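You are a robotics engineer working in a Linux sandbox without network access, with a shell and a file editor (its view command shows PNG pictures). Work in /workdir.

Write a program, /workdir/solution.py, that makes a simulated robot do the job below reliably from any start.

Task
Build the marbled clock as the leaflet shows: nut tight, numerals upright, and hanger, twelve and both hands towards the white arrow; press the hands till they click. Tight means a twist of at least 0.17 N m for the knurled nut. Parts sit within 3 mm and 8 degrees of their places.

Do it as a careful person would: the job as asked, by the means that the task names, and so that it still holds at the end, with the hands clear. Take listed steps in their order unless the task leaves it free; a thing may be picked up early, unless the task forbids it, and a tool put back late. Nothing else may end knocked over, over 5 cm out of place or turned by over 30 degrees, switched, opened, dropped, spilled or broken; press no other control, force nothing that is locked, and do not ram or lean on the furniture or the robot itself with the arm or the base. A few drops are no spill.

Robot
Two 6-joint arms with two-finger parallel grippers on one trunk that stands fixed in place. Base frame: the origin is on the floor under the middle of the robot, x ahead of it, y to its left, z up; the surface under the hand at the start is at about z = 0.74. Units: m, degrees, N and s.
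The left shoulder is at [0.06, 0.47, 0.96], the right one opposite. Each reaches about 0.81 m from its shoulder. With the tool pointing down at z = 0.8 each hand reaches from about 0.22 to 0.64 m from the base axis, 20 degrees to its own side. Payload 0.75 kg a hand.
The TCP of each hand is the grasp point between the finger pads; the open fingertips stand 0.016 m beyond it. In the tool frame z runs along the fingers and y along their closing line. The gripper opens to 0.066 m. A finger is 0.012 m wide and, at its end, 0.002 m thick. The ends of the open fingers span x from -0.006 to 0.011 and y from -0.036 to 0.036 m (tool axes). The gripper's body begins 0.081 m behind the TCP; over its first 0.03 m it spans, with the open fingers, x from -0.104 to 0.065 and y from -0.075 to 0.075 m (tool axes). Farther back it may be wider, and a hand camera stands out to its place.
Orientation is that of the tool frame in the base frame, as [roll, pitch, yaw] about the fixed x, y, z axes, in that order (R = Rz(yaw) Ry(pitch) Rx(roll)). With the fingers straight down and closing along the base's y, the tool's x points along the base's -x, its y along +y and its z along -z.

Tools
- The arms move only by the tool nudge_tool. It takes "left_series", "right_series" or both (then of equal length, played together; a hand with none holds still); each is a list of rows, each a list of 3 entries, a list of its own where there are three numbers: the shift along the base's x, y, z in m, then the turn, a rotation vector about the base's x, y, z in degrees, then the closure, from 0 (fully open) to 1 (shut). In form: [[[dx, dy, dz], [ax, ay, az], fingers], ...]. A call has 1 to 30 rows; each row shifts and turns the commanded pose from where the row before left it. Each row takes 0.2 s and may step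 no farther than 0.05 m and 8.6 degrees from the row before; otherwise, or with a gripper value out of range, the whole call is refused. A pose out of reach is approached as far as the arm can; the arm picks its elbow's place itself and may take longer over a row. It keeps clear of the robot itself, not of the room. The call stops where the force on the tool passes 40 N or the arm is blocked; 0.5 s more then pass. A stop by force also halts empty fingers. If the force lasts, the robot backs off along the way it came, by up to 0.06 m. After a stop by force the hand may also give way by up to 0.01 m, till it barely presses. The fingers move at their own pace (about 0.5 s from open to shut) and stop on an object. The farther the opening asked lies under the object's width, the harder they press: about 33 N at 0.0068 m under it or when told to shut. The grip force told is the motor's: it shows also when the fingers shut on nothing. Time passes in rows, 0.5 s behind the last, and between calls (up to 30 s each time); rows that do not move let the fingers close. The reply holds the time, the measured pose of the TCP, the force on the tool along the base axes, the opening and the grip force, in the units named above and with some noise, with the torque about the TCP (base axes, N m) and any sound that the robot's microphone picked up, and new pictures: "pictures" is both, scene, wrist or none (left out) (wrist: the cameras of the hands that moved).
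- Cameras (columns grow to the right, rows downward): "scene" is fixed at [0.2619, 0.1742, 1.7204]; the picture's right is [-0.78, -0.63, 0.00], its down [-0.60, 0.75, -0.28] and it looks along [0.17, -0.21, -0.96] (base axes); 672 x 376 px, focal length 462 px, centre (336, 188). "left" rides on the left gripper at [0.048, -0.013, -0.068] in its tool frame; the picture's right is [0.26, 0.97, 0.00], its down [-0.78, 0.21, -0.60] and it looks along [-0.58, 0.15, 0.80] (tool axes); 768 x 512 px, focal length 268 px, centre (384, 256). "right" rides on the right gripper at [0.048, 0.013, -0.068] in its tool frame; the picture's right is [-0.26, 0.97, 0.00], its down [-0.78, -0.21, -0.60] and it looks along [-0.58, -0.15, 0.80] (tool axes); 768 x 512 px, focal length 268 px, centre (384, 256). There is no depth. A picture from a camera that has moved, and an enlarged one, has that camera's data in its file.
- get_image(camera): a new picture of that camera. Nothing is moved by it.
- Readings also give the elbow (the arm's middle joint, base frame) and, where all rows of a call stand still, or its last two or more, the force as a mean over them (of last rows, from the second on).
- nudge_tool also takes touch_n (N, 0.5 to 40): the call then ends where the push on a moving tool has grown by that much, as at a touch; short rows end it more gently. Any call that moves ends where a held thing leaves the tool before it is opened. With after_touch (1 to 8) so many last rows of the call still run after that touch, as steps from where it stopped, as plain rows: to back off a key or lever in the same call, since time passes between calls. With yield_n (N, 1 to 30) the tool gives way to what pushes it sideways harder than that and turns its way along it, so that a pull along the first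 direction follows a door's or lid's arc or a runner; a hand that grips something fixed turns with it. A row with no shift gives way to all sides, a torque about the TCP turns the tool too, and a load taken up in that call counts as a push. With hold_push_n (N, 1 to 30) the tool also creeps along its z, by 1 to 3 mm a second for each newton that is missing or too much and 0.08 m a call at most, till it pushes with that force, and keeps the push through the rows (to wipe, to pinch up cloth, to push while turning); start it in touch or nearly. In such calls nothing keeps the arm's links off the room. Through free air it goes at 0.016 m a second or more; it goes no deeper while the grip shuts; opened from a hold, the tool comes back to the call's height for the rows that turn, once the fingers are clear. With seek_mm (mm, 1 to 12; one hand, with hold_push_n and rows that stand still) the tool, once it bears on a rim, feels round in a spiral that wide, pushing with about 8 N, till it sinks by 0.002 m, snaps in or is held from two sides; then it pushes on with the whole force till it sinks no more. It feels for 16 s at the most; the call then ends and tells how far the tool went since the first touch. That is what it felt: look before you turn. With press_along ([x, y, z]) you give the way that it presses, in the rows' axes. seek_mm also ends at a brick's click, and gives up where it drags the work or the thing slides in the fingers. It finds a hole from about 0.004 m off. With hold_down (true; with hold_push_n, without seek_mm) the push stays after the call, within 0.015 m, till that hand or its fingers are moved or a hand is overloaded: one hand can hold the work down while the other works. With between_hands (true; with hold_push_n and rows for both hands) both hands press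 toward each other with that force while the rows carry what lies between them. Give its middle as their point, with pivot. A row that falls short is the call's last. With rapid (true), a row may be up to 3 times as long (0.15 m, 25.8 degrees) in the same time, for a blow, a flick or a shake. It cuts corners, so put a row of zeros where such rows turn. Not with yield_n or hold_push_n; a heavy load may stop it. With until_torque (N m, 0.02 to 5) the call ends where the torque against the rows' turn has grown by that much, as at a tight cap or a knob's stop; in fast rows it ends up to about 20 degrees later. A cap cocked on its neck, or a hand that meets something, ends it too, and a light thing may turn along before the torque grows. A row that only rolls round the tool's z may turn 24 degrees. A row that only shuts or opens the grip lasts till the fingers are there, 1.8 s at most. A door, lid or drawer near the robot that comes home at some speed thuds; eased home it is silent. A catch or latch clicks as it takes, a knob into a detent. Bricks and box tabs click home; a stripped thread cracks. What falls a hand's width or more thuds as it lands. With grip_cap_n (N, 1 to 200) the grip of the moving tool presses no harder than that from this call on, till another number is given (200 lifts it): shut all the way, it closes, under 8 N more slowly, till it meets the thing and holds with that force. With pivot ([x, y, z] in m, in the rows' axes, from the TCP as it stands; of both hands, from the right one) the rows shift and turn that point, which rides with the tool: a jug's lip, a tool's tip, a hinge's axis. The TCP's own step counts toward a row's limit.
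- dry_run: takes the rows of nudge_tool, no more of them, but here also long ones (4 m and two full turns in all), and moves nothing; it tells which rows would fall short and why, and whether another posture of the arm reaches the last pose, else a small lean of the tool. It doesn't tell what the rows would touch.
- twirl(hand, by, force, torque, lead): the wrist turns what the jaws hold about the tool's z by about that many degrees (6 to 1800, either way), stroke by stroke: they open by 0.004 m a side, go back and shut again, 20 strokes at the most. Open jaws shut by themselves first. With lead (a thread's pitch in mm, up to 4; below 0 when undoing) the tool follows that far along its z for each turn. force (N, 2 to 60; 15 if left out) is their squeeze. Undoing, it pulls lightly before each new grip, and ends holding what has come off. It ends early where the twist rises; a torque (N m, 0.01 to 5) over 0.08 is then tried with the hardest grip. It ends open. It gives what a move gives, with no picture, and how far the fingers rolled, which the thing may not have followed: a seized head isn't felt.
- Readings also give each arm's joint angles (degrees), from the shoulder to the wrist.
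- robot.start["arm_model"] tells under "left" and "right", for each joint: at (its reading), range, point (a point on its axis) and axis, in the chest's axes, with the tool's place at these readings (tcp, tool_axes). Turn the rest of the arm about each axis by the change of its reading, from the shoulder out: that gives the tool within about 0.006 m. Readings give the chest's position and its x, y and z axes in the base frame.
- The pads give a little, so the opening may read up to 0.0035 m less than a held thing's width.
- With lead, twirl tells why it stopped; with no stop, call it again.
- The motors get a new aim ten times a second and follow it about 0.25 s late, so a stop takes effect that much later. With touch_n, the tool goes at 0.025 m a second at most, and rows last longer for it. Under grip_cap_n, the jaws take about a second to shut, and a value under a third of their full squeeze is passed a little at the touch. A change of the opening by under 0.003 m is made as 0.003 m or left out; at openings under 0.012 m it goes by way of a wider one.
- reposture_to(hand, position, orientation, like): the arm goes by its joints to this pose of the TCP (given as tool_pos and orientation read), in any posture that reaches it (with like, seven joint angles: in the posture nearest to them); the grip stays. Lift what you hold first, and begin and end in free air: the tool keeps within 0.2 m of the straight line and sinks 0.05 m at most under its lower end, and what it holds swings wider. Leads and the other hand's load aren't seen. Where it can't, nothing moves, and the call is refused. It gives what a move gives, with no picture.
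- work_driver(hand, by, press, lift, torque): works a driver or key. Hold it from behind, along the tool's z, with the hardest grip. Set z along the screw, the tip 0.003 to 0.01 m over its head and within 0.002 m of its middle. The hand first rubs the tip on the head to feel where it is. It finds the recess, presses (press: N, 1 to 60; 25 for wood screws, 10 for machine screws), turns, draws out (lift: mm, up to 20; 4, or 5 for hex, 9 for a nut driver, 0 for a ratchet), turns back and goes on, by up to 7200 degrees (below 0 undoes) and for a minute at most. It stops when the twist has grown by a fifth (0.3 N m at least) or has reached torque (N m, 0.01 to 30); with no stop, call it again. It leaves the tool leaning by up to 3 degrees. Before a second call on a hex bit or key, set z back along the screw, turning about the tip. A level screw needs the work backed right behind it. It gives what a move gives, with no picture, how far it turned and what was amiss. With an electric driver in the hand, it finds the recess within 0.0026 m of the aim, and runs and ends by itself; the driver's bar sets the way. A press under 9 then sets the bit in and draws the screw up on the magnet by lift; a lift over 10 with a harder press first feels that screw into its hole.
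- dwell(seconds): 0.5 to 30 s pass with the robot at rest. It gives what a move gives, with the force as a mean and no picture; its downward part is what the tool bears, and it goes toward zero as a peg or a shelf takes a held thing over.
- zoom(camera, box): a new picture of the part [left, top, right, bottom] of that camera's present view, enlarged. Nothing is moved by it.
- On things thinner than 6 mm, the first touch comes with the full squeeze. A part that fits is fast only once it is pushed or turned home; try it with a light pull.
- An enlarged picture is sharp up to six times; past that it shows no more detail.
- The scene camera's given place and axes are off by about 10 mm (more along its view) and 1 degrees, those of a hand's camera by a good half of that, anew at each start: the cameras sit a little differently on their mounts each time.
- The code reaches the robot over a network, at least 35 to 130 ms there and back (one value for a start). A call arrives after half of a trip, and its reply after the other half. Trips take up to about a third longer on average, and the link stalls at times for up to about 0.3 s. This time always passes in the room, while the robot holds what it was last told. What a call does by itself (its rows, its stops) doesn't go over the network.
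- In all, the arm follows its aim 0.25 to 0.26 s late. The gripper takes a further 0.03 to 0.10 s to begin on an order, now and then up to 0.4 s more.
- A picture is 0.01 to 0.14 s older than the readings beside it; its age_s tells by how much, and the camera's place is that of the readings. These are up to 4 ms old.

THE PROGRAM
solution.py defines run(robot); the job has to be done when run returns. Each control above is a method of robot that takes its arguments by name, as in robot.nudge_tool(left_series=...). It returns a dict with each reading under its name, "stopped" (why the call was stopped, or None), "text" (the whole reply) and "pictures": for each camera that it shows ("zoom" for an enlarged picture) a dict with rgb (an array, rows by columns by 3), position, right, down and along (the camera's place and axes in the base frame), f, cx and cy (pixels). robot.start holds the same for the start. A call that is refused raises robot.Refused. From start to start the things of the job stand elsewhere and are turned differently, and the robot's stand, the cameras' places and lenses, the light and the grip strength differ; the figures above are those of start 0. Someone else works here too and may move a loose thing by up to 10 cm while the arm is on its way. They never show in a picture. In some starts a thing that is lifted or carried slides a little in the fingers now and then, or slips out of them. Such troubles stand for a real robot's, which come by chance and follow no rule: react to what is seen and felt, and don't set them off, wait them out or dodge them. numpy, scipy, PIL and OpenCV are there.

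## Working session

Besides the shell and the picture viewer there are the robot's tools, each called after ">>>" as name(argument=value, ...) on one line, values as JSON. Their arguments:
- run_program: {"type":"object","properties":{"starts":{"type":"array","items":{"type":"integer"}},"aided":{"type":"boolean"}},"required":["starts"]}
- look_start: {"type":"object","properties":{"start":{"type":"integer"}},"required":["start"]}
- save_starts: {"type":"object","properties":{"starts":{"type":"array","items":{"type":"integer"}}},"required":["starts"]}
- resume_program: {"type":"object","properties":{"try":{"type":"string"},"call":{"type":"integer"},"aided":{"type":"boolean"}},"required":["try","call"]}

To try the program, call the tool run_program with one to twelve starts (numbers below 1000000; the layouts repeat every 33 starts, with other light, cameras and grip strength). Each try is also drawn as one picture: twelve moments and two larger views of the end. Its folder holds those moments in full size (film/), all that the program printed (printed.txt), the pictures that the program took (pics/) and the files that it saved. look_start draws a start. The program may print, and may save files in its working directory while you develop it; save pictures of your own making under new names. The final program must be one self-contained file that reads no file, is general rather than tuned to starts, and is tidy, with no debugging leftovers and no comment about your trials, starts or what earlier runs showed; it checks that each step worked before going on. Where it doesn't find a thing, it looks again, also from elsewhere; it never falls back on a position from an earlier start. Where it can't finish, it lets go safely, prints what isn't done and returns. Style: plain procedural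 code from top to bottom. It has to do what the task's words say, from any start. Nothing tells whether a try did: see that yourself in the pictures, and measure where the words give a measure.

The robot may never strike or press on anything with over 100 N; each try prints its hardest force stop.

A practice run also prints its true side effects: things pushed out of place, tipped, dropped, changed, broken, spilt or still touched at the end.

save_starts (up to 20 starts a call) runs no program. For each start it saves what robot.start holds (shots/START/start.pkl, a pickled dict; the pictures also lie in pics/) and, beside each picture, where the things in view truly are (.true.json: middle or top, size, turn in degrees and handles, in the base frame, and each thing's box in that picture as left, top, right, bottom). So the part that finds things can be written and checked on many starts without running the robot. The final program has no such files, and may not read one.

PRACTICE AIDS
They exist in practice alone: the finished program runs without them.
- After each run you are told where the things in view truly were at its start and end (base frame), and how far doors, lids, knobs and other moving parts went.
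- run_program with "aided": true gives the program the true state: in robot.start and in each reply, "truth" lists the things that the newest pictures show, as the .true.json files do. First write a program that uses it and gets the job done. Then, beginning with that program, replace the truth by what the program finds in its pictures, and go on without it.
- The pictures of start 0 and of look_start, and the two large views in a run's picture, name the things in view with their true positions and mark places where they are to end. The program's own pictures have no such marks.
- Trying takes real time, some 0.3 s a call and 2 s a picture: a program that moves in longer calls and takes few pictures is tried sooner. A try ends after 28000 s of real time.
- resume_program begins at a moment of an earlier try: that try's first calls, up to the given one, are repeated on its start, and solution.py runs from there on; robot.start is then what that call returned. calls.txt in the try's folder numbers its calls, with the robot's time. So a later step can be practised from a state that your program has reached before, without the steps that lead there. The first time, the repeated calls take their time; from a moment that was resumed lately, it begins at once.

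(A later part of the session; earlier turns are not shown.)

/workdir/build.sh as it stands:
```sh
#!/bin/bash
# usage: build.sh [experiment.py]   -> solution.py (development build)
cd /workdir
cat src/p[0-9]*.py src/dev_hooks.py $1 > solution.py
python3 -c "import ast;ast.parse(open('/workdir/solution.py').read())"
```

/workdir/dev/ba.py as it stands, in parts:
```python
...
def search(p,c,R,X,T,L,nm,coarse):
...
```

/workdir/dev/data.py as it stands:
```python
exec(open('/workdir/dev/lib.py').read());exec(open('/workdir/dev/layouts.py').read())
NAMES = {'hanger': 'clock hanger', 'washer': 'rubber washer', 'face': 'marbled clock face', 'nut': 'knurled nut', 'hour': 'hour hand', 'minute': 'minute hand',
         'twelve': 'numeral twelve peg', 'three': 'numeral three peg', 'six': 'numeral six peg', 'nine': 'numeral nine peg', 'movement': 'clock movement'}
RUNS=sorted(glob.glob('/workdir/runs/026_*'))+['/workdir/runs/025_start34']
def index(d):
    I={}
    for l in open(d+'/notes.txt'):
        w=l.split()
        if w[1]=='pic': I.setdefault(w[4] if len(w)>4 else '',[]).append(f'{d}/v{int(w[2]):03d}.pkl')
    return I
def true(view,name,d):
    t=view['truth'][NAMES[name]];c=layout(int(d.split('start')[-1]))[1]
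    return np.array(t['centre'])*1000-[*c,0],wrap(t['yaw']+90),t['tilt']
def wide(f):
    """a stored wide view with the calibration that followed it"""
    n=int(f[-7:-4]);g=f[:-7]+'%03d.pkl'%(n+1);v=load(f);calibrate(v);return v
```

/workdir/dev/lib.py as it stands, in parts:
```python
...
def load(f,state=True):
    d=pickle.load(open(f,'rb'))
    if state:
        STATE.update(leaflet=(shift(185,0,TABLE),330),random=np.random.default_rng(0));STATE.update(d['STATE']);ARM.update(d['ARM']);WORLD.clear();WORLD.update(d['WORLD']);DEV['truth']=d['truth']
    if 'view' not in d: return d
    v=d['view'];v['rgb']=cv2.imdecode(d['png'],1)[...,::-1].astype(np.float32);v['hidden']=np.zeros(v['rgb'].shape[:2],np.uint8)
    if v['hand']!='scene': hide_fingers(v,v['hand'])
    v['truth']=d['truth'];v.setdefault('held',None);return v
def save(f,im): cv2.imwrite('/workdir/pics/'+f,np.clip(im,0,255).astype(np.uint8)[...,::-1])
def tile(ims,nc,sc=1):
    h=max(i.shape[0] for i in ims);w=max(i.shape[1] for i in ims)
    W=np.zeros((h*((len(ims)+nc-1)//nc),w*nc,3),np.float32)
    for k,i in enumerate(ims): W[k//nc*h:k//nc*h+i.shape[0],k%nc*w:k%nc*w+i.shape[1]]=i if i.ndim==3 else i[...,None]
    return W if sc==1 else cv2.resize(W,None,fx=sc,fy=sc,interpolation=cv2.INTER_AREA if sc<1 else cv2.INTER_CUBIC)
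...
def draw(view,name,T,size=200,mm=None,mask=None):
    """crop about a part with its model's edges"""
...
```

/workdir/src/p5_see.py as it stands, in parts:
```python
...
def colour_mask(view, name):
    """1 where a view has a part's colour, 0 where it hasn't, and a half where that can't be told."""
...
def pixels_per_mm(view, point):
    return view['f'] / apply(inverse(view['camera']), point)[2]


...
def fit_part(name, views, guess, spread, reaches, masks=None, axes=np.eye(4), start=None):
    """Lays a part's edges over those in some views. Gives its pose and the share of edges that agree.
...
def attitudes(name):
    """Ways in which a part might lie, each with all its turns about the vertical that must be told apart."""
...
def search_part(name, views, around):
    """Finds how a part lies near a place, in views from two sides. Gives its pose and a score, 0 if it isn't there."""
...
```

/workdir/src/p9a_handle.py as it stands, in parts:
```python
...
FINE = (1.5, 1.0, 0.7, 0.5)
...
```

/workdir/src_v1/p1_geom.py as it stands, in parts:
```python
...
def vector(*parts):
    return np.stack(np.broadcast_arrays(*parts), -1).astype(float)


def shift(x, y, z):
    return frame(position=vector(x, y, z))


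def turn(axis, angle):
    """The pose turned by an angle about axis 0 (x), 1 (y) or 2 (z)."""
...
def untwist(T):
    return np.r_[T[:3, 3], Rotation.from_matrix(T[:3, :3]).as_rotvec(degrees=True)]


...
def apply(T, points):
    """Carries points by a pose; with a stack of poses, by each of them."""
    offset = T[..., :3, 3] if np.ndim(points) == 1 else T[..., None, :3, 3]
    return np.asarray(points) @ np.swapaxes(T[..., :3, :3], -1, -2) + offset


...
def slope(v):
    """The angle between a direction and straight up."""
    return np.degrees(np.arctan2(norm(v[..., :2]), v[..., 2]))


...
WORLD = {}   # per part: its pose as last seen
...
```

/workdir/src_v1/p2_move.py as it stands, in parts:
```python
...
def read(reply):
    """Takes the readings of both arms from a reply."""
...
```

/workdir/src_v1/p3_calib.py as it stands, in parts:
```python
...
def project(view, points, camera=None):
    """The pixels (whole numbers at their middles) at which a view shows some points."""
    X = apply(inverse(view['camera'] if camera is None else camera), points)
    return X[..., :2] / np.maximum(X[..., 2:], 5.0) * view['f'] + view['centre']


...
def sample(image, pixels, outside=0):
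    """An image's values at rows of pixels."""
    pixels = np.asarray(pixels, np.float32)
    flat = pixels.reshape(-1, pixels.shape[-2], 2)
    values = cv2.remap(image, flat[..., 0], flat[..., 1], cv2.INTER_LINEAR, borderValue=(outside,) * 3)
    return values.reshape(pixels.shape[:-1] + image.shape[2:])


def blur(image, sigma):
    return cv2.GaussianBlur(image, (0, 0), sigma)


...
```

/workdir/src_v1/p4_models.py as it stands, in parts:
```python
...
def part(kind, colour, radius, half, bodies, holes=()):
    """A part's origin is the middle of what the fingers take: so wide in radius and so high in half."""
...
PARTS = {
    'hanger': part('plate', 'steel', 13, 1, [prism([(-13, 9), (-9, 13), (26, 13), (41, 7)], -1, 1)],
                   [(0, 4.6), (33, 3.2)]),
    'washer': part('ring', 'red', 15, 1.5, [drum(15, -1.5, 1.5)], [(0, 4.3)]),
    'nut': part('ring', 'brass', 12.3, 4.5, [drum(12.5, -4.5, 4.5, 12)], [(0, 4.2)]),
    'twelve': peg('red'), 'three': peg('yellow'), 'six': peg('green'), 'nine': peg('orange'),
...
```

```bash
cd /workdir; python3 - <<'E'
import glob,re,numpy as np
R=[]
for f in glob.glob('runs/04[3-9]_*/notes.txt')+glob.glob('runs/05[01]_*/notes.txt'):
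    for l in open(f):
        m=re.search(r'picked (\w+) miss \[(.*?)\] opening ([\d.]+) q \[(.*?)\]',l)
        if m: R.append((m[1],*map(float,m[2].split()),float(m[3]),*map(float,m[4].split()),f.split('/')[1]))
A=np.array([r[1:-1] for r in R]);lat=np.hypot(A[:,0],A[:,1]);el=A[:,6]
for lo,hi in((0,42),(42,50),(50,60),(60,75),(75,100),(100,160)):
    k=(el>=lo)&(el<hi);print(lo,hi,k.sum(),'lat',np.percentile(lat[k],[50,90,100]).round(1),'z',np.percentile(A[k,2],[0,10,50,90,100]).round(1),'empty',(A[k,3]<4.5).sum())
for r,l in zip(R,lat):
    if l>2.8 or r[4]<4.5: print(r[-1],r[0],r[1:4],r[4],'elbow',r[7])
E
```

```text
0 42 38 lat [1.2 2.8 3.2] z [-7.1 -3.6 -0.9  0.7  2. ] empty 4
42 50 70 lat [1.2 2.2 4. ] z [-4.3 -3.  -1.1  0.5  2.6] empty 1
50 60 97 lat [1.  2.  4.2] z [-4.6 -3.1 -1.   0.4  2.4] empty 4
60 75 283 lat [0.9 2.  3.5] z [-4.1 -2.2 -0.6  0.8  4.2] empty 0
75 100 403 lat [0.9 1.8 3.8] z [-6.9 -1.4 -0.3  0.8  2.5] empty 2
100 160 357 lat [1.  2.  4.4] z [-4.3 -1.2 -0.   1.4  5. ] empty 1
048_start18 face (-0.6, -3.62, 2.88) 12.9 elbow 130.07
046_start131 hanger (1.43, -2.69, -1.19) 24.8 elbow 68.56
046_start114 hour (-2.79, 1.12, -2.87) 14.6 elbow 75.96
049_start204 face (1.48, -3.21, 3.97) 12.7 elbow 129.8
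049_start204 minute (-2.99, 1.2, -0.05) 15.6 elbow 127.42
045_start127 face (2.64, -1.9, 3.92) 12.7 elbow 130.38
047_start1 nut (-2.88, -0.09, 2.03) 8.4 elbow 38.47
045_start106 minute (-1.14, 0.37, -1.64) 0.0 elbow 41.28
049_start203 hour (-3.22, 2.36, -2.88) 14.8 elbow 44.44
049_start203 nine (-0.84, 2.8, -1.82) 19.4 elbow 77.35
043_start0 hanger (-1.38, -0.46, -3.48) 0.0 elbow 51.32
043_start0 hanger (-1.85, -1.08, -4.59) 0.0 elbow 56.47
043_start0 hanger (-2.65, -1.39, -4.63) 0.0 elbow 56.64
043_start21 hour (-2.59, 1.63, -3.43) 15.0 elbow 39.79
046_start109 face (2.52, -2.65, 4.84) 12.9 elbow 129.77
049_start212 face (-0.1, 3.17, -6.92) 0.0 elbow 76.82
049_start212 face (-0.63, 2.11, -2.52) 0.0 elbow 83.32
044_start21 hanger (-0.76, 3.1, -5.21) 0.0 elbow 40.77
043_start16 hanger (-0.86, 3.49, -3.58) 24.8 elbow 82.61
043_start26 nine (1.46, -3.07, 0.49) 19.6 elbow 78.62
044_start15 face (-1.07, 2.81, -1.8) 12.9 elbow 130.98
049_start209 twelve (-2.07, 3.15, -1.4) 19.1 elbow 96.86
049_start205 face (2.18, -1.98, 4.11) 12.5 elbow 123.12
048_start3 face (3.82, -2.08, 4.77) 12.7 elbow 130.62
046_start108 nut (0.15, -0.51, -0.18) 0.0 elbow 45.53
043_start27 minute (-1.7, 3.29, -3.1) 15.6 elbow 48.54
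046_start112 nut (-2.97, 0.25, -0.57) 23.9 elbow 70.83
046_start112 face (1.68, -4.07, 4.95) 12.7 elbow 138.28
045_start105 hour (-1.88, -2.97, -3.47) 15.0 elbow 122.81
043_start8 hanger (0.59, 4.18, -4.16) 24.8 elbow 59.43
045_start13 nine (1.41, -2.59, 1.43) 19.4 elbow 84.9
051_start404 nut (-2.46, 2.78, -1.86) 23.2 elbow 80.99
051_start334 six (1.65, -3.1, 3.17) 19.4 elbow 70.36
051_start371 minute (-1.24, -2.68, -7.13) 15.6 elbow 32.14
050_start238 minute (-0.72, -0.77, -0.29) 0.0 elbow 32.43
050_start286 face (-0.93, -0.16, -1.34) 0.0 elbow 120.78
050_start239 minute (-0.93, -0.94, 1.96) 0.0 elbow 41.29
050_start239 minute (-0.13, 0.32, 0.94) 0.0 elbow 55.77
051_start385 minute (-1.18, 2.97, -0.37) 15.7 elbow 61.02
051_start337 hanger (-2.56, -2.37, -1.28) 24.8 elbow 70.19
```

```bash
cd /workdir; cat dev/yaws.py; for r in 048 049 050 051; do python3 dev/yaws.py $r; done | cut -c1-170
```

```text
import glob,re,sys
for d in sorted([d for r in sys.argv[1:] for d in glob.glob('/workdir/runs/%s_*'%r)],key=lambda d:int(d.split('start')[1])):
    out=[]
    for l in open(d+'/notes.txt'):
        w=l.split()
        if len(w)>2 and w[1]=='STEP' and w[2] in ('hanger','washer','face','nut','minute'):
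            y=dict(re.findall(r"\('(movement|hanger|face)', array\([^)]*\), ([-\d.]+)", l.replace('np.float64(','')))
            out.append('%s m%3d h%3d f%3d'%(w[2][:3],*[float(y.get(k,99)) for k in ('movement','hanger','face')]))
    print('%-14s'%d.split('/')[-1],' | '.join(out))
048_start2     
048_start3     nut m 99 h 99 f 99
048_start6     
048_start8     
048_start9     min m 99 h 99 f 99
048_start13    
048_start15    nut m 99 h 99 f 99
048_start17    min m 99 h 99 f 99
048_start18    
048_start19    nut m 99 h 99 f 99
048_start23    nut m 99 h 99 f 99
048_start29    min m 99 h 99 f 99
049_start200   han m  0 h  1 f 25 | was m  0 h  1 f 25 | fac m  0 h  1 f  1 | nut m -1 h -1 f -2 | min m  0 h  1 f -1
049_start202   han m  0 h  4 f 25 | was m  0 h  4 f 25 | fac m  0 h  4 f  3 | nut m  0 h  2 f  1 | min m  0 h  1 f  1
049_start203   han m  0 h  2 f 25 | was m  0 h  2 f 25 | fac m  0 h  2 f  2 | nut m  0 h  2 f  1 | min m  0 h  2 f  0
049_start204   han m  0 h  1 f 25 | was m  0 h  1 f 25 | fac m  0 h  1 f  1 | nut m  0 h  0 f  1 | min m  0 h  0 f  1
049_start205   han m  0 h  2 f 25 | was m  0 h  2 f 25 | fac m  0 h  2 f  1 | nut m -1 h -5 f  1 | min m -3 h -7 f -1
049_start207   han m  0 h  1 f 25 | was m  0 h  1 f 25 | fac m  0 h  1 f  0 | nut m  0 h  2 f  0 | min m  0 h  2 f  0
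049_start209   han m  0 h  1 f 25 | was m  0 h  1 f 25 | fac m  0 h  1 f  1 | nut m  0 h  1 f  2 | min m  0 h  1 f  2
049_start212   han m  0 h  2 f 25 | was m  0 h  2 f 25 | fac m  0 h  3 f-89 | nut m -1 h  4 f-88 | min m  0 h  5 f-88
049_start218   han m  0 h  0 f 25 | was m  0 h  0 f 25 | fac m  0 h  1 f  1 | nut m  0 h -1 f  0 | min m  0 h -1 f  0
049_start220   han m  0 h  1 f 25 | was m  0 h  1 f 25 | fac m  0 h  1 f  1 | nut m  0 h  0 f  0
049_start224   han m  0 h  1 f 25 | was m  0 h  1 f 25 | fac m  0 h  1 f  2 | nut m  0 h  2 f  1 | min m  0 h  2 f  0
049_start229   han m  0 h  1 f 25 | was m  0 h  1 f 25 | fac m  0 h  1 f  2 | nut m -1 h  0 f  1 | min m  0 h  1 f  1
050_start220   han m  0 h  2 f 25 | was m  0 h  2 f 25 | fac m  0 h  2 f  2 | nut m -1 h  0 f  0 | min m  0 h  1 f  0
050_start232   han m  0 h  2 f 25 | was m  0 h  2 f 25 | fac m  0 h  2 f  3 | nut m  0 h  2 f  2 | min m  0 h  2 f  1
050_start233   han m  0 h  1 f 25 | was m  0 h  2 f 25 | fac m  0 h  2 f  1 | nut m  0 h  1 f -1 | min m  0 h  1 f -1
050_start236   han m  0 h  2 f 25 | was m  0 h  2 f 25 | fac m  0 h  2 f  2 | nut m  0 h  1 f  1 | min m  0 h  1 f  1
050_start237   han m  0 h  1 f 25 | was m  0 h  1 f 25 | fac m  0 h  1 f  2 | nut m  0 h  1 f  1 | min m  0 h  1 f  0
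050_start238   han m  0 h  2 f 25 | was m  0 h  2 f 25 | fac m  0 h  2 f  1 | nut m  0 h -1 f  1 | min m  0 h  0 f  2
050_start239   han m  0 h  1 f 25 | was m  0 h  1 f 25 | fac m  0 h  0 f  1 | nut m  0 h  0 f  1 | min m  0 h  0 f  1
050_start240   han m  0 h  2 f 25 | was m  0 h  2 f 25 | fac m  0 h  1 f  1 | nut m  0 h  0 f  0 | min m  1 h  1 f  0
050_start251   han m  0 h  1 f 25 | was m  0 h  1 f 25 | fac m  0 h  1 f  1 | nut m  0 h -1 f -1 | min m  0 h -1 f -1
050_start253   han m  0 h  1 f 25 | was m  0 h  1 f 25 | fac m  0 h  2 f  3 | nut m  0 h  2 f  1 | min m  0 h  2 f  0
050_start286   han m  0 h  3 f 25 | was m  0 h  3 f 25 | fac m  0 h  3 f  1 | nut m  0 h  2 f  0 | min m  0 h  2 f -1
050_start319   han m  0 h  1 f 25 | was m  0 h  1 f 25 | fac m  0 h  1 f  3 | nut m  0 h  1 f  0 | min m  0 h  1 f -1
051_start332   han m  0 h  2 f 25 | was m  0 h  1 f 25 | fac m  0 h  2 f  2 | nut m -1 h -1 f -2 | min m  0 h  0 f -1
051_start334   han m  0 h  2 f 25 | was m  0 h  2 f 25 | fac m  0 h  2 f  2 | nut m  0 h -1 f  0 | min m  0 h -1 f -1
051_start336   han m  0 h  1 f 25 | was m  0 h  1 f 25 | fac m  0 h  1 f  1 | nut m  0 h  1 f  1 | min m  0 h  1 f  1
051_start337   han m  0 h  1 f 25 | was m  0 h  1 f 25 | fac m  0 h  1 f  1 | nut m  0 h  0 f  1 | min m  0 h  0 f  0
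051_start338   han m  0 h  0 f 25 | was m  0 h  0 f 25 | fac m  0 h  1 f  3 | nut m  0 h  0 f  1 | min m  0 h -1 f  1
051_start347   han m  0 h  1 f 25 | was m  0 h  1 f 25 | fac m  0 h  1 f  2 | nut m  0 h  0 f  0 | min m  0 h  0 f  0
051_start350   han m  0 h  2 f 25 | was m  0 h  2 f 25 | fac m  0 h  2 f  1 | nut m -1 h  1 f -1 | min m  0 h  1 f -1
051_start352   han m  0 h  1 f 25 | was m  0 h  1 f 25 | fac m  0 h  1 f  1 | nut m  0 h  1 f  1 | min m  0 h  1 f  0
051_start371   han m  0 h  2 f 25 | was m  0 h  2 f 25 | fac m  0 h  2 f  3 | nut m  0 h -1 f  1 | min m -1 h -2 f  0
051_start385   han m  0 h  2 f 25 | was m  0 h  2 f 25 | fac m  0 h  2 f  3 | nut m  0 h  2 f  2 | min m  0 h  3 f  2
051_start404   han m  0 h  1 f 25 | was m  0 h  1 f 25 | fac m  0 h  1 f  3 | nut m  0 h -1 f  2 | min m  0 h -1 f  1
051_start437   han m  0 h  1 f 25 | was m  0 h  2 f 25 | fac m  0 h  1 f  3 | nut m  0 h  0 f  2 | min m  0 h -1 f  2
```

```bash
cd /workdir; cat > /tmp/t5.py <<'E'
exec(open('/workdir/dev/lib.py').read())
import re
ims=[]
for run in ('055_start1064','055_start1097','055_start1163','055_start1262','055_start371'):
    L=open('/workdir/runs/%s/notes.txt'%run).read().split('\n')
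    k=[i for i,l in enumerate(L) if 'search minute' in l][0]
    pics=[int(l.split()[2]) for l in L[:k] if ' pic ' in l]
    p=np.array([float(x) for x in re.search(r'\[(.*?)\]',[l for l in L[:k] if ' try minute' in l][-1])[1].split()])
    vs=[load('/workdir/runs/%s/v%03d.pkl'%(run,i)) for i in (pics[-3],pics[-1])]
    WORLD.pop('minute',None)
    T,s=search_part('minute',vs,p)
    true=shift(160,-129.8,757.5)@turn(2,-91.2)
    masks=[colour_mask(v,'minute') for v in vs]
    r=fit_part('minute',vs,true,[6,6,6,2,2,4],(4,2.5,1.5),masks);f=fit_part('minute',vs,true,[2,2,2,6,6,6],FINE)
    print(run,p,T[:3,3],round(slope(T[:3,2])),round(s,2),'from truth: rough',untwist(r[0]),round(r[1],2),'fine',untwist(f[0]),round(f[1],2))
    ims+=[draw(v,'minute',true,200,90,m) for v,mm in zip(vs,masks) for m in (None,mm)]
save('b.png',tile(ims,4))
E
python3 /tmp/t5.py
```

```text
055_start1064 [ 164.35 -135.29  757.  ] [ 160.49 -128.69  762.01] 131 0.0 from truth: rough [ 160.03 -130.    757.72    1.37   -1.71  -91.14] 0.95 fine [ 160.29 -130.02  757.26    2.46   -3.47  -91.21] 0.66
055_start1097 [ 160.44 -128.73  757.  ] [ 157.04 -129.27  761.15] 32 0.0 from truth: rough [ 160.18 -129.96  757.54    0.78   -1.74  -91.26] 0.93 fine [ 160.42 -129.96  756.72    2.05   -2.73  -91.  ] 0.69
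055_start1163 [ 164.13 -135.58  757.  ] [ 160.9  -128.54  761.97] 129 0.0 from truth: rough [ 160.21 -129.91  757.77    0.64   -1.6   -91.27] 0.92 fine [ 160.77 -129.95  756.67    2.69   -5.28  -91.74] 0.55
055_start1262 [ 161.83 -134.96  757.  ] [ 157.02 -129.7   761.63] 39 0.0 from truth: rough [ 160.25 -130.07  757.4     1.12   -1.81  -91.16] 0.95 fine [ 160.51 -130.1   756.52    2.35   -3.17  -91.07] 0.68
055_start371 [ 163.58 -135.16  757.  ] [ 161.66 -130.02  755.93] 130 0.0 from truth: rough [ 160.29 -129.67  757.38    1.31   -1.8   -91.12] 0.96 fine [ 160.41 -129.64  756.78    2.02   -2.68  -91.05] 0.69
```

View /workdir/pics/b.png

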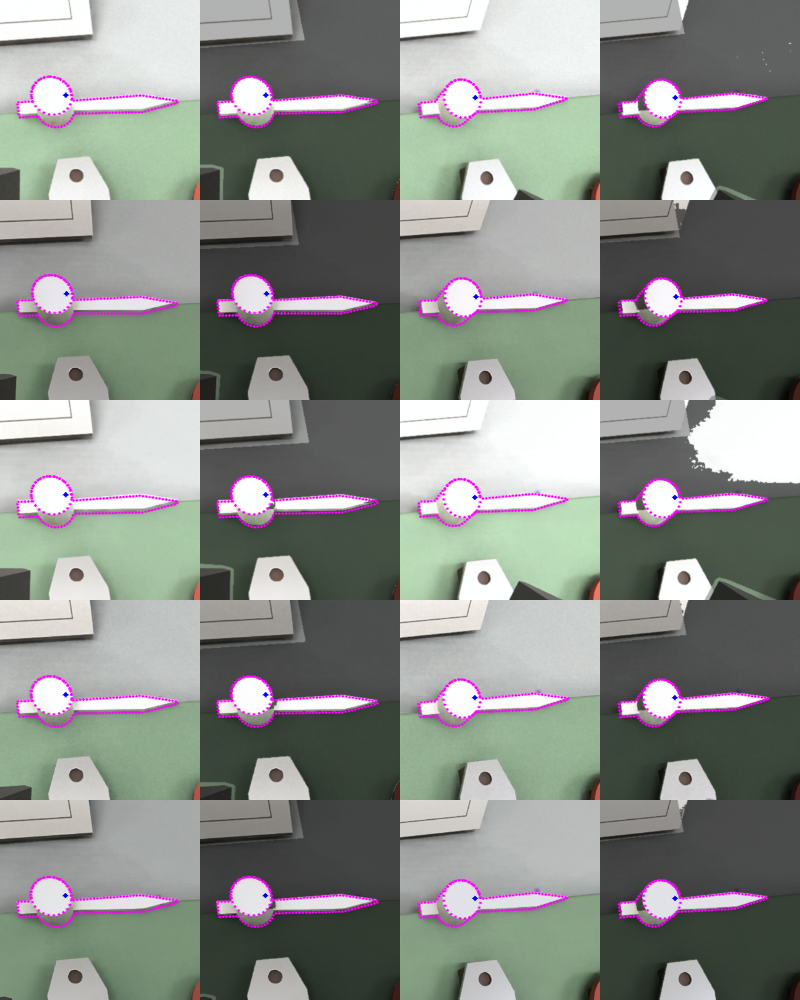

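```bash
cd /workdir; cat > /tmp/t6.py <<'E'
exec(open('/tmp/t5.py').read().split("    T,s=search_part")[0]+'''    name='minute';part=PARTS[name];around=p;views=vs
    masks = [colour_mask(view, name) for view in views]
    coarse, fine = ([blur(mask, sigma * pixels_per_mm(view, around)) for view, mask in zip(views, masks)] for sigma in (0.5 * part['radius'], 1.0))
    cover=lambda images, points: sum(sample(image, project(view, points)) for view, image in zip(views, images))
    steps = np.arange(-26, 27, 1.0)
    grid = around * [1, 1, 0] + vector(steps[:, None, None], steps[:, None], np.arange(742, 805, 1.0))
    core = grid.reshape(-1, 3)[cover(coarse, grid).argmax()]
    places = shift(*(core + 3 * np.array(list(itertools.product((0, -1, 1), repeat=3)))).T)
    turns=attitudes(name)[0]
    guesses = (places[:, None] @ turns @ shift(*-part['core'])).reshape(-1, 4, 4)
    c=cover(fine, apply(guesses, part['skin'])).mean(-1);guess = guesses[c.argmax()]
    r=fit_part(name, views, guess, [6, 6, 6, 2, 2, 4], (4, 2.5, 1.5), masks)
    r2=fit_part(name, views, r[0], [6, 6, 6, 2, 2, 4], (4, 2.5, 1.5), masks)
    true=shift(160,-129.8,757.5)@turn(2,-91.2)
    print(run,'core',core,'guess',untwist(guess),round(c.max(),2),'true',round(cover(fine,apply(true,part['skin'])[None]).mean(),2),'rough',untwist(r[0]),round(r[1],2),'again',untwist(r2[0]),round(r2[1],2))
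''')
E
python3 /tmp/t6.py; cat dev/t_search.py | head -40; cat dev/t_plan.py | head -30
```

```text
055_start1064 core [ 158.35 -129.29  762.  ] guess [ 155.35 -132.29  759.     -0.     -0.   -176.  ] 1.68 true 1.73 rough [ 156.48 -130.53  760.67   -2.4    -1.26 -178.12] 0.13 again [ 159.26 -130.02  758.33   -4.18   -1.68 -179.83] 0.24
055_start1097 core [ 158.44 -129.73  761.  ] guess [ 155.44 -132.73  758.     -0.     -0.   -176.  ] 1.68 true 1.73 rough [ 156.34 -130.56  760.28   -1.49   -0.9  -177.58] 0.11 again [ 159.22 -130.02  758.24   -3.24   -1.1  -179.48] 0.21
055_start1163 core [ 159.13 -129.58  761.  ] guess [ 156.13 -132.58  758.     -0.     -0.   -176.  ] 1.66 true 1.69 rough [ 157.14 -130.33  760.22   -2.19   -1.04 -178.38] 0.15 again [ 159.9  -129.98  757.54   -3.8    -0.89 -179.95] 0.26
055_start1262 core [ 158.83 -129.96  761.  ] guess [ 155.83 -132.96  758.      0.      0.    180.  ] 1.65 true 1.72 rough [ 155.26 -131.05  760.93    0.46    0.61  176.75] 0.12 again [ 156.42 -130.25  762.08    2.59    0.03  174.74] 0.18
055_start371 core [ 158.58 -129.16  762.  ] guess [ 155.58 -132.16  759.     -0.     -0.   -176.  ] 1.65 true 1.71 rough [ 155.58 -130.47  761.25   -1.6    -0.77 -177.88] 0.11 again [ 157.9  -129.86  760.36   -3.13   -0.59 -179.77] 0.18
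exec(open('/workdir/dev/data.py').read())
names=sys.argv[1].split(',') if len(sys.argv)>1 else ['hanger','washer','nut','twelve','three','six','nine','hour','minute']
ims=[];R=[];OUT={};E=[];NU=[]
def note(*a): R.append(a)
for d in RUNS[:-1]:
    I=index(d)
    for n in names:
        V=[load(f) for f in I['zoom_'+n]];STATE['leaflet']=pickle.load(open('/tmp/leaf.pkl','rb'))[d];p,yaw,tilt=true(V[1],n,d);t=time.time()
        T,sc=search_part(n,V,p+np.r_[np.random.uniform(-6,6,2),0]);a=R[-1];OUT[d,n]=T
        b=np.vstack(bodies_at(n,T));c=(b.max(0)+b.min(0))/2
        b=np.vstack(PARTS[n]['bodies']);c=apply(T,(b.max(0)+b.min(0))/2)
        e=c-p;E.append(e)
        bad=sc==0 or abs(a[4]-tilt)>6 and n!='nut' or abs(e).max()>2
        if n in PEGS:
            t=time.time();r={m:read_numeral(m,V,T) for m in PEGS};T=r[n][0];OUT[d,n]=T
            NU.append((r[n][1],max(r[m][1] for m in PEGS if m!=n),wrap(bearing(T[:3,0])-yaw),tilt,time.time()-t))
        if bad or a[6]<.6 or a[8]<.5 or '-v' in sys.argv:
            print(d[-2:],n,'err',e,'tilt %.0f/%.0f outl %.2f share %.2f gap %.1f rest %.2f sc %.2f'%(a[4],tilt,a[6],a[8],a[10],a[11],a[12]),'BAD' if bad else '')
            ims+=[label(draw(v,n,T,170,mask=colour_mask(v,n)),d[-2:]) for v in V]
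pickle.dump(OUT,open('/tmp/fits.pkl','wb'))
print(np.mean(E,0),np.std(E,0));NU=np.array(NU)
if len(NU):
    up=NU[:,3]<10;print(NU[up].min(0),NU[up].max(0),NU[up].mean(0),NU[up].std(0));print(NU[~up])
if ims: save('a.png',tile(ims[:64],8))
exec(open('/workdir/dev/data.py').read())
names=['hanger','washer','face','nut','twelve','three','six','nine','hour','minute']
F=pickle.load(open('/tmp/fits.pkl','rb'));L=pickle.load(open('/tmp/leaf.pkl','rb'));R=[]
def note(*a): R.append(a)
def go(n,aside=False):
    out=n[:3]+('(%d)'%slope(WORLD[n][:3,2]) if slope(WORLD[n][:3,2])>15 else '')+':'
    for k in range(5):
        h,G,true,S,on=plan(n,aside,0);r=R[-1]
        if h is None: return out+'NONE'
        ARM[h]['grip']=inverse(G);seat,a=best_target(h,n,seats(n));st,b=best_target(h,n,S,on)
        out+='%s%.0f'%(h[0],r[4])
        if true and not aside and a<=b: return out if k or r[4]>4 else ''
        out+='>' if true else '~'
        if toppling(n,st): st=shift(*st[:2,3],752+PARTS[n]['half'])@turn(2,bearing(st[:3,0]));out+='T'
        WORLD[n]=st
        if aside: return ''  if r[4]<15 else out
    return out+'LOOP'
for d in RUNS[:-1]:
    I=index(d);load(I['zoom_minute'][1]);WORLD.clear();STATE['leaflet']=L[d]
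    for n in names: WORLD[n]=F[d,n] if n!='face' else shift(0,205,790)@turn(2,25)
    line=[];t=time.time()
    for n in names:
        if n=='face': line+=[go(m,True) for m in names[3:] if norm(WORLD[m][:2,3])<110]
        line.append(go(n))
        WORLD[n]=seats(n)[0]
        if n=='nut': WORLD[n]=shift(0,0,786.5)
        if n=='face': STATE['face_on']=True
    print(d[-2:],*[l for l in line if l],'%.0fs'%(time.time()-t))
```

```bash
cd /workdir && md5sum solution.py final_v2.txt && wc -l src/*.py && ls runs | tail -20 && cat final.sh dev.sh
```

```text
faf34047d907253f3eec3ca0f99f743e  solution.py
faf34047d907253f3eec3ca0f99f743e  final_v2.txt
    67 src/dev_hooks.py
   180 src/p1_geom.py
   225 src/p2_move.py
   437 src/p3_calib.py
   165 src/p4_models.py
   269 src/p5_see.py
    59 src/p6_face.py
   153 src/p7_find.py
   230 src/p8_plan.py
   356 src/p9a_handle.py
   262 src/p9b_job.py
  2403 total
054_start1029
054_start1030
054_start1031
054_start1032
054_start1033
054_start1056
054_start1064
055_start1064
055_start1097
055_start1130
055_start1163
055_start1196
055_start1229
055_start1262
055_start1295
055_start1328
055_start1361
055_start239
055_start371
056_start1064
#!/bin/bash
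# builds the final program; usage: final.sh [target]
cd /workdir
cat src/p[0-9]*.py | grep -v '#DEV' > ${1:-solution.py}
python3 dev/lint.py ${1:-solution.py}
#!/bin/bash
cd /workdir; ./build.sh "exp/common.py $1"
```

```bash
cd /workdir && cat src/p4_models.py && cat /tmp/g.py
```

```text
# ---------------------------------------------------------------- the parts, and what stands in the way

def prism(corners, low, high):
    """A convex body whose outline is mirrored about its x axis."""
    return np.array([[x, side * y, z] for z in (low, high) for x, y in corners for side in (1, -1)], float)


def drum(radius, low, high, count=48, x=0.0, y=0.0):
    return np.vstack([ring(radius, low, count, x, y), ring(radius, high, count, x, y)])


def part(kind, colour, radius, half, bodies, holes=()):
    """A part's origin is the middle of what the fingers take: so wide in radius and so high in half."""
    core = np.array([14.0 if kind == 'plate' else 0, 0, 0])
    skin = np.vstack([body.mean(0) + (body[::max(1, len(body) // 12)] - body.mean(0)) * share
                      for body in (bodies[:1] if kind == 'peg' else bodies) for share in (0.4, 0.85)])
    return {'kind': kind, 'colour': colour, 'radius': radius, 'half': half, 'bodies': bodies, 'holes': holes,
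            'core': core, 'skin': skin}


def peg(colour):
    head = np.vstack([drum(10.5, -4.5, 3.7), ring(9.7, 4.5, 48)])
    stem = np.vstack([prism([(-4, 4), (4, 4)], -10, -4.5), rectangle(-2.5, 2.5, -2.5, 2.5, -11.5)])
    return part('peg', colour, 10.5, 4.5, [head, stem])


def pointer(colour, half, blade, holes):
    tail = [(-16, 3), (-5, 3)]
    return part('pointer', colour, 8.5, half,
                [drum(8.5, -half, half), prism(tail, -half, 2 - half), prism(blade, -half, 2 - half)], holes)


PARTS = {
    'hanger': part('plate', 'steel', 13, 1, [prism([(-13, 9), (-9, 13), (26, 13), (41, 7)], -1, 1)],
                   [(0, 4.6), (33, 3.2)]),
    'washer': part('ring', 'red', 15, 1.5, [drum(15, -1.5, 1.5)], [(0, 4.3)]),
    'nut': part('ring', 'brass', 12.3, 4.5, [drum(12.5, -4.5, 4.5, 12)], [(0, 4.2)]),
    'twelve': peg('red'), 'three': peg('yellow'), 'six': peg('green'), 'nine': peg('orange'),
    'hour': pointer('black', 4, [(5, 3.5), (28, 5), (40, 0)], [(0, 2.7)]),
    'minute': pointer('white', 5.5, [(5, 2.45), (40.6, 3.5), (58, 0)], []),
    'face': part('face', 'blue', FACE_RADIUS, 4, [drum(FACE_RADIUS, -FACE_THICKNESS, 0)]),
}
PEGS = {'twelve': 0, 'three': -90, 'six': 180, 'nine': 90}   # the bearings of their sockets

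FIXTURES = (
    [rectangle(-160, 160, -300, 300, BOARD), rectangle(-45, 45, -45, 45, 765), rectangle(-28, 28, -28, 28, 769),
     ring(4, 794), ring(2.6, SHAFT_TOP), rectangle(6, 34, -284, -123, 762), ring(37, 782, 24, 0, 205),
     rectangle(85, 125, -142, -128, 760), rectangle(98, 112, -207, -193, 760),
     rectangle(-145, 105, -560, -335, 790), rectangle(138, 450, -600, -338, 826), rectangle(-300, 400, 325, 640, 810)]
    + [ring(8, POST_TOP, 12, x, y) for x in (-46.5, 46.5) for y in (-46.5, 46.5)])
MAP_CORNER = np.array([-450, -650])
LEAFLET_LEAN = 0.36


def bodies_at(name, T):
    return [apply(T, body) for body in PARTS[name]['bodies']]


def height_map(without=()):
    """The height of whatever stands on the table, mm by mm."""
    heights = np.full((1300, 1000), TABLE, np.float32)
    bodies = FIXTURES + [body for name, T in WORLD.items() if name not in without for body in bodies_at(name, T)]
    foot, half = STATE['leaflet']
    if 'leaflet' not in without:
        bodies += [apply(foot, rectangle(LEAFLET_LEAN * h, 250, -half, half, h + 5)) for h in range(0, 265, 5)]
    for body in sorted(bodies, key=lambda body: body[:, 2].max()):
        paint(heights, body[:, :2] - MAP_CORNER, body[:, 2].max())
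    return heights


def widened(heights, radius):
    return cv2.dilate(heights, cv2.getStructuringElement(cv2.MORPH_ELLIPSE, (2 * radius + 1, 2 * radius + 1)))


def height_under(heights, points):
    column, row = np.moveaxis(np.round(points[..., :2] - MAP_CORNER).astype(int), -1, 0)
    return heights[np.clip(row, 0, heights.shape[0] - 1), np.clip(column, 0, heights.shape[1] - 1)]


# ---------------------------------------------------------------- choosing poses of the tool

# Points on the gripper's body: its rail, the block on its back, the camera and the wrist.
GRIPPER = np.array([[x, y, z] for xs, ys, z in (
    ((-28, 4, 36), range(-75, 76, 25), -81), ((-28, 36), (-75, 75), -120), ((-80, -55), (-25, 0, 25), -81),
    ((-104,), (-25, 0, 25), -90), ((-104,), (-25, 25), -125), ((48,), (-22, 22), -62), ((68,), (-22, 22), -75),
    ((-45, 45), (-45, 45), -200)) for x in xs for y in ys], float)


def finger_points(shut, wide):
    """Points on the fingers' ends all the way between two openings, and on their roots."""
    ends = [[x, side * y, 16 - d] for d in (0, 3, 7, 12, 18, 26) for side in (1, -1)
            for x in np.linspace(-1.5 - 0.344 * d, 8.43 + 0.196 * d, 3)
            for y in (shut / 2 + 1, wide / 2 + 1.59 + 0.449 * d)]
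    roots = [(np.minimum(FINGER_ROOT, 42) + [0, wide / 2, 0]) * [1, side, 1] for side in (1, -1)]
    return np.array(ends), np.vstack(roots)


def effort(hand, T):
    """How badly some tool poses suit an arm: stretched it aims poorly; out of its reach this is infinite."""
    q = joints_for(hand, T)
    margin = np.minimum(q - JOINT_LOW, JOINT_HIGH - q)[..., [0, 3, 4, 5]].min(-1)
    elbow = q[..., 2] + min(0, ARM[hand]['x'][8])
    corners = apply(forward(hand, q), np.vstack([GRIPPER, TIP]))
    off_stand = np.maximum(corners[..., 0] - 192, corners[..., 2] - 851).min(-1) > 0
    off_shoulder = norm(corners[..., :2] - SHOULDER[hand][:2]).min(-1) > 190
    cost = (np.maximum(70 - elbow, 0) / 22) ** 2 + (np.maximum(14 - margin, 0) / 10) ** 2
    cost += np.maximum(q[..., 1] - 65, 0) ** 2 / 3
    within = (margin > 3) & (elbow > 30) & (q[..., 2] < 150) & (q[..., 1] > -95) & (q[..., 1] < 70)
    return np.where(within & off_stand & off_shoulder, cost, np.inf)


def viewpoints(point, height, sideways=(0,), hands=tuple(SIDE), heading=None):
    """An arm and its poses, side by side with the fingertips at a height, for looking down at a point."""
    headings, leans = (a.ravel() for a in np.meshgrid(np.arange(0, 360, 10.0), (20, 30, 40, 50)))
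    back = (height - 690) * (0.31 + (leans - 30) / 64)
    T = np.array([shift(*point[:2], height) @ turn(2, headings) @ pinch(vector(-back, y, 0), 0, leans)
                  for y in sideways])
    clear = (apply(T, GRIPPER)[..., 2] - height_under(height_map(), apply(T, GRIPPER))).min(-1) > 30
    choices = []
    for hand in hands:
        cost = np.where(clear, effort(hand, T), np.inf).max(0) + ((leans - 30) / 15) ** 2 + 0.7 * ARM[hand]['parked']
        if heading is None:
            cost += abs(joints_for(hand, T[0]) - ARM[hand]['q']).max(-1) / 150
        else:
            cost += abs(wrap(headings - heading)) / 30
        choices.append((cost.min(), hand, T[:, cost.argmin()]))
    cost, hand, poses = min(choices, key=lambda choice: choice[0])
    return hand, list(poses) if np.isfinite(cost) else []


def calibrate_arm(hand):
    """Finds the camera's seat on the hand, then the arm's errors from a few views of the board."""
    use(hand)
    side = SIDE[hand]

    def visit(x, y, height, heading):
        for T in viewpoints((x, y * side), height, hands=[hand], heading=heading * side)[1]:
            travel(hand, T)

    for place in ((-50, -100, 900, 0), (100, -100, 880, 40), (-60, -230, 880, -40), (100, 60, 880, 0)):
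        visit(*place)
        if calibrate_mount(hand):
            break
    fitted = 0
    for place in 2 * ((-20, -60, 990, 0), (0, -80, 980, 45), (0, -40, 900, 90), (30, 0, 860, -20), (0, 0, 960, -30)):
        visit(*place)
        view = snap(hand)
        if calibrate(view):
            fitted += 1
            if fitted == 1:
                balance_colours(view)
        if fitted == 4:
            return True
    return False


def zoom_on(hand, points):
    """An enlarged picture of some points, as the hand's camera sees them now."""
    pixels = project(dict(ARM[hand]['lens'], camera=tool(hand) @ ARM[hand]['mount']), points)
    low, high = pixels.min(0), pixels.max(0)
    k = np.clip(((high - low) / [3, 2]).max() * 1.25 + 6, 43, 255)
    middle = np.clip((low + high) / 2, [1.5 * k, k], [768 - 1.5 * k, 512 - k])
    return snap(hand, [int(v) for v in np.r_[middle - [1.5 * k, k], middle + [1.5 * k, k]]])
exec(open('/workdir/dev/lib.py').read())
load('/workdir/runs/051_start338/cp_hour.pkl')
G,pref=grasps('minute');room=room_for('minute');P=WORLD['minute']
for give in (0,4):
  c=pair_costs('minute',P[None],G,room,give)[:,0]
  for k,j in zip(*np.nonzero(np.isfinite(c))):
    T=P@G[j];print(give,list(SIDE)[k],'heading %.0f'%bearing(T[:3,0]),'lean %.0f'%(90-slope(T[:3,0])),'closing',G[j][:3,1],'cost %.1f pref %.0f'%(c[k,j],pref[j]),joints_for(list(SIDE)[k],T))
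```

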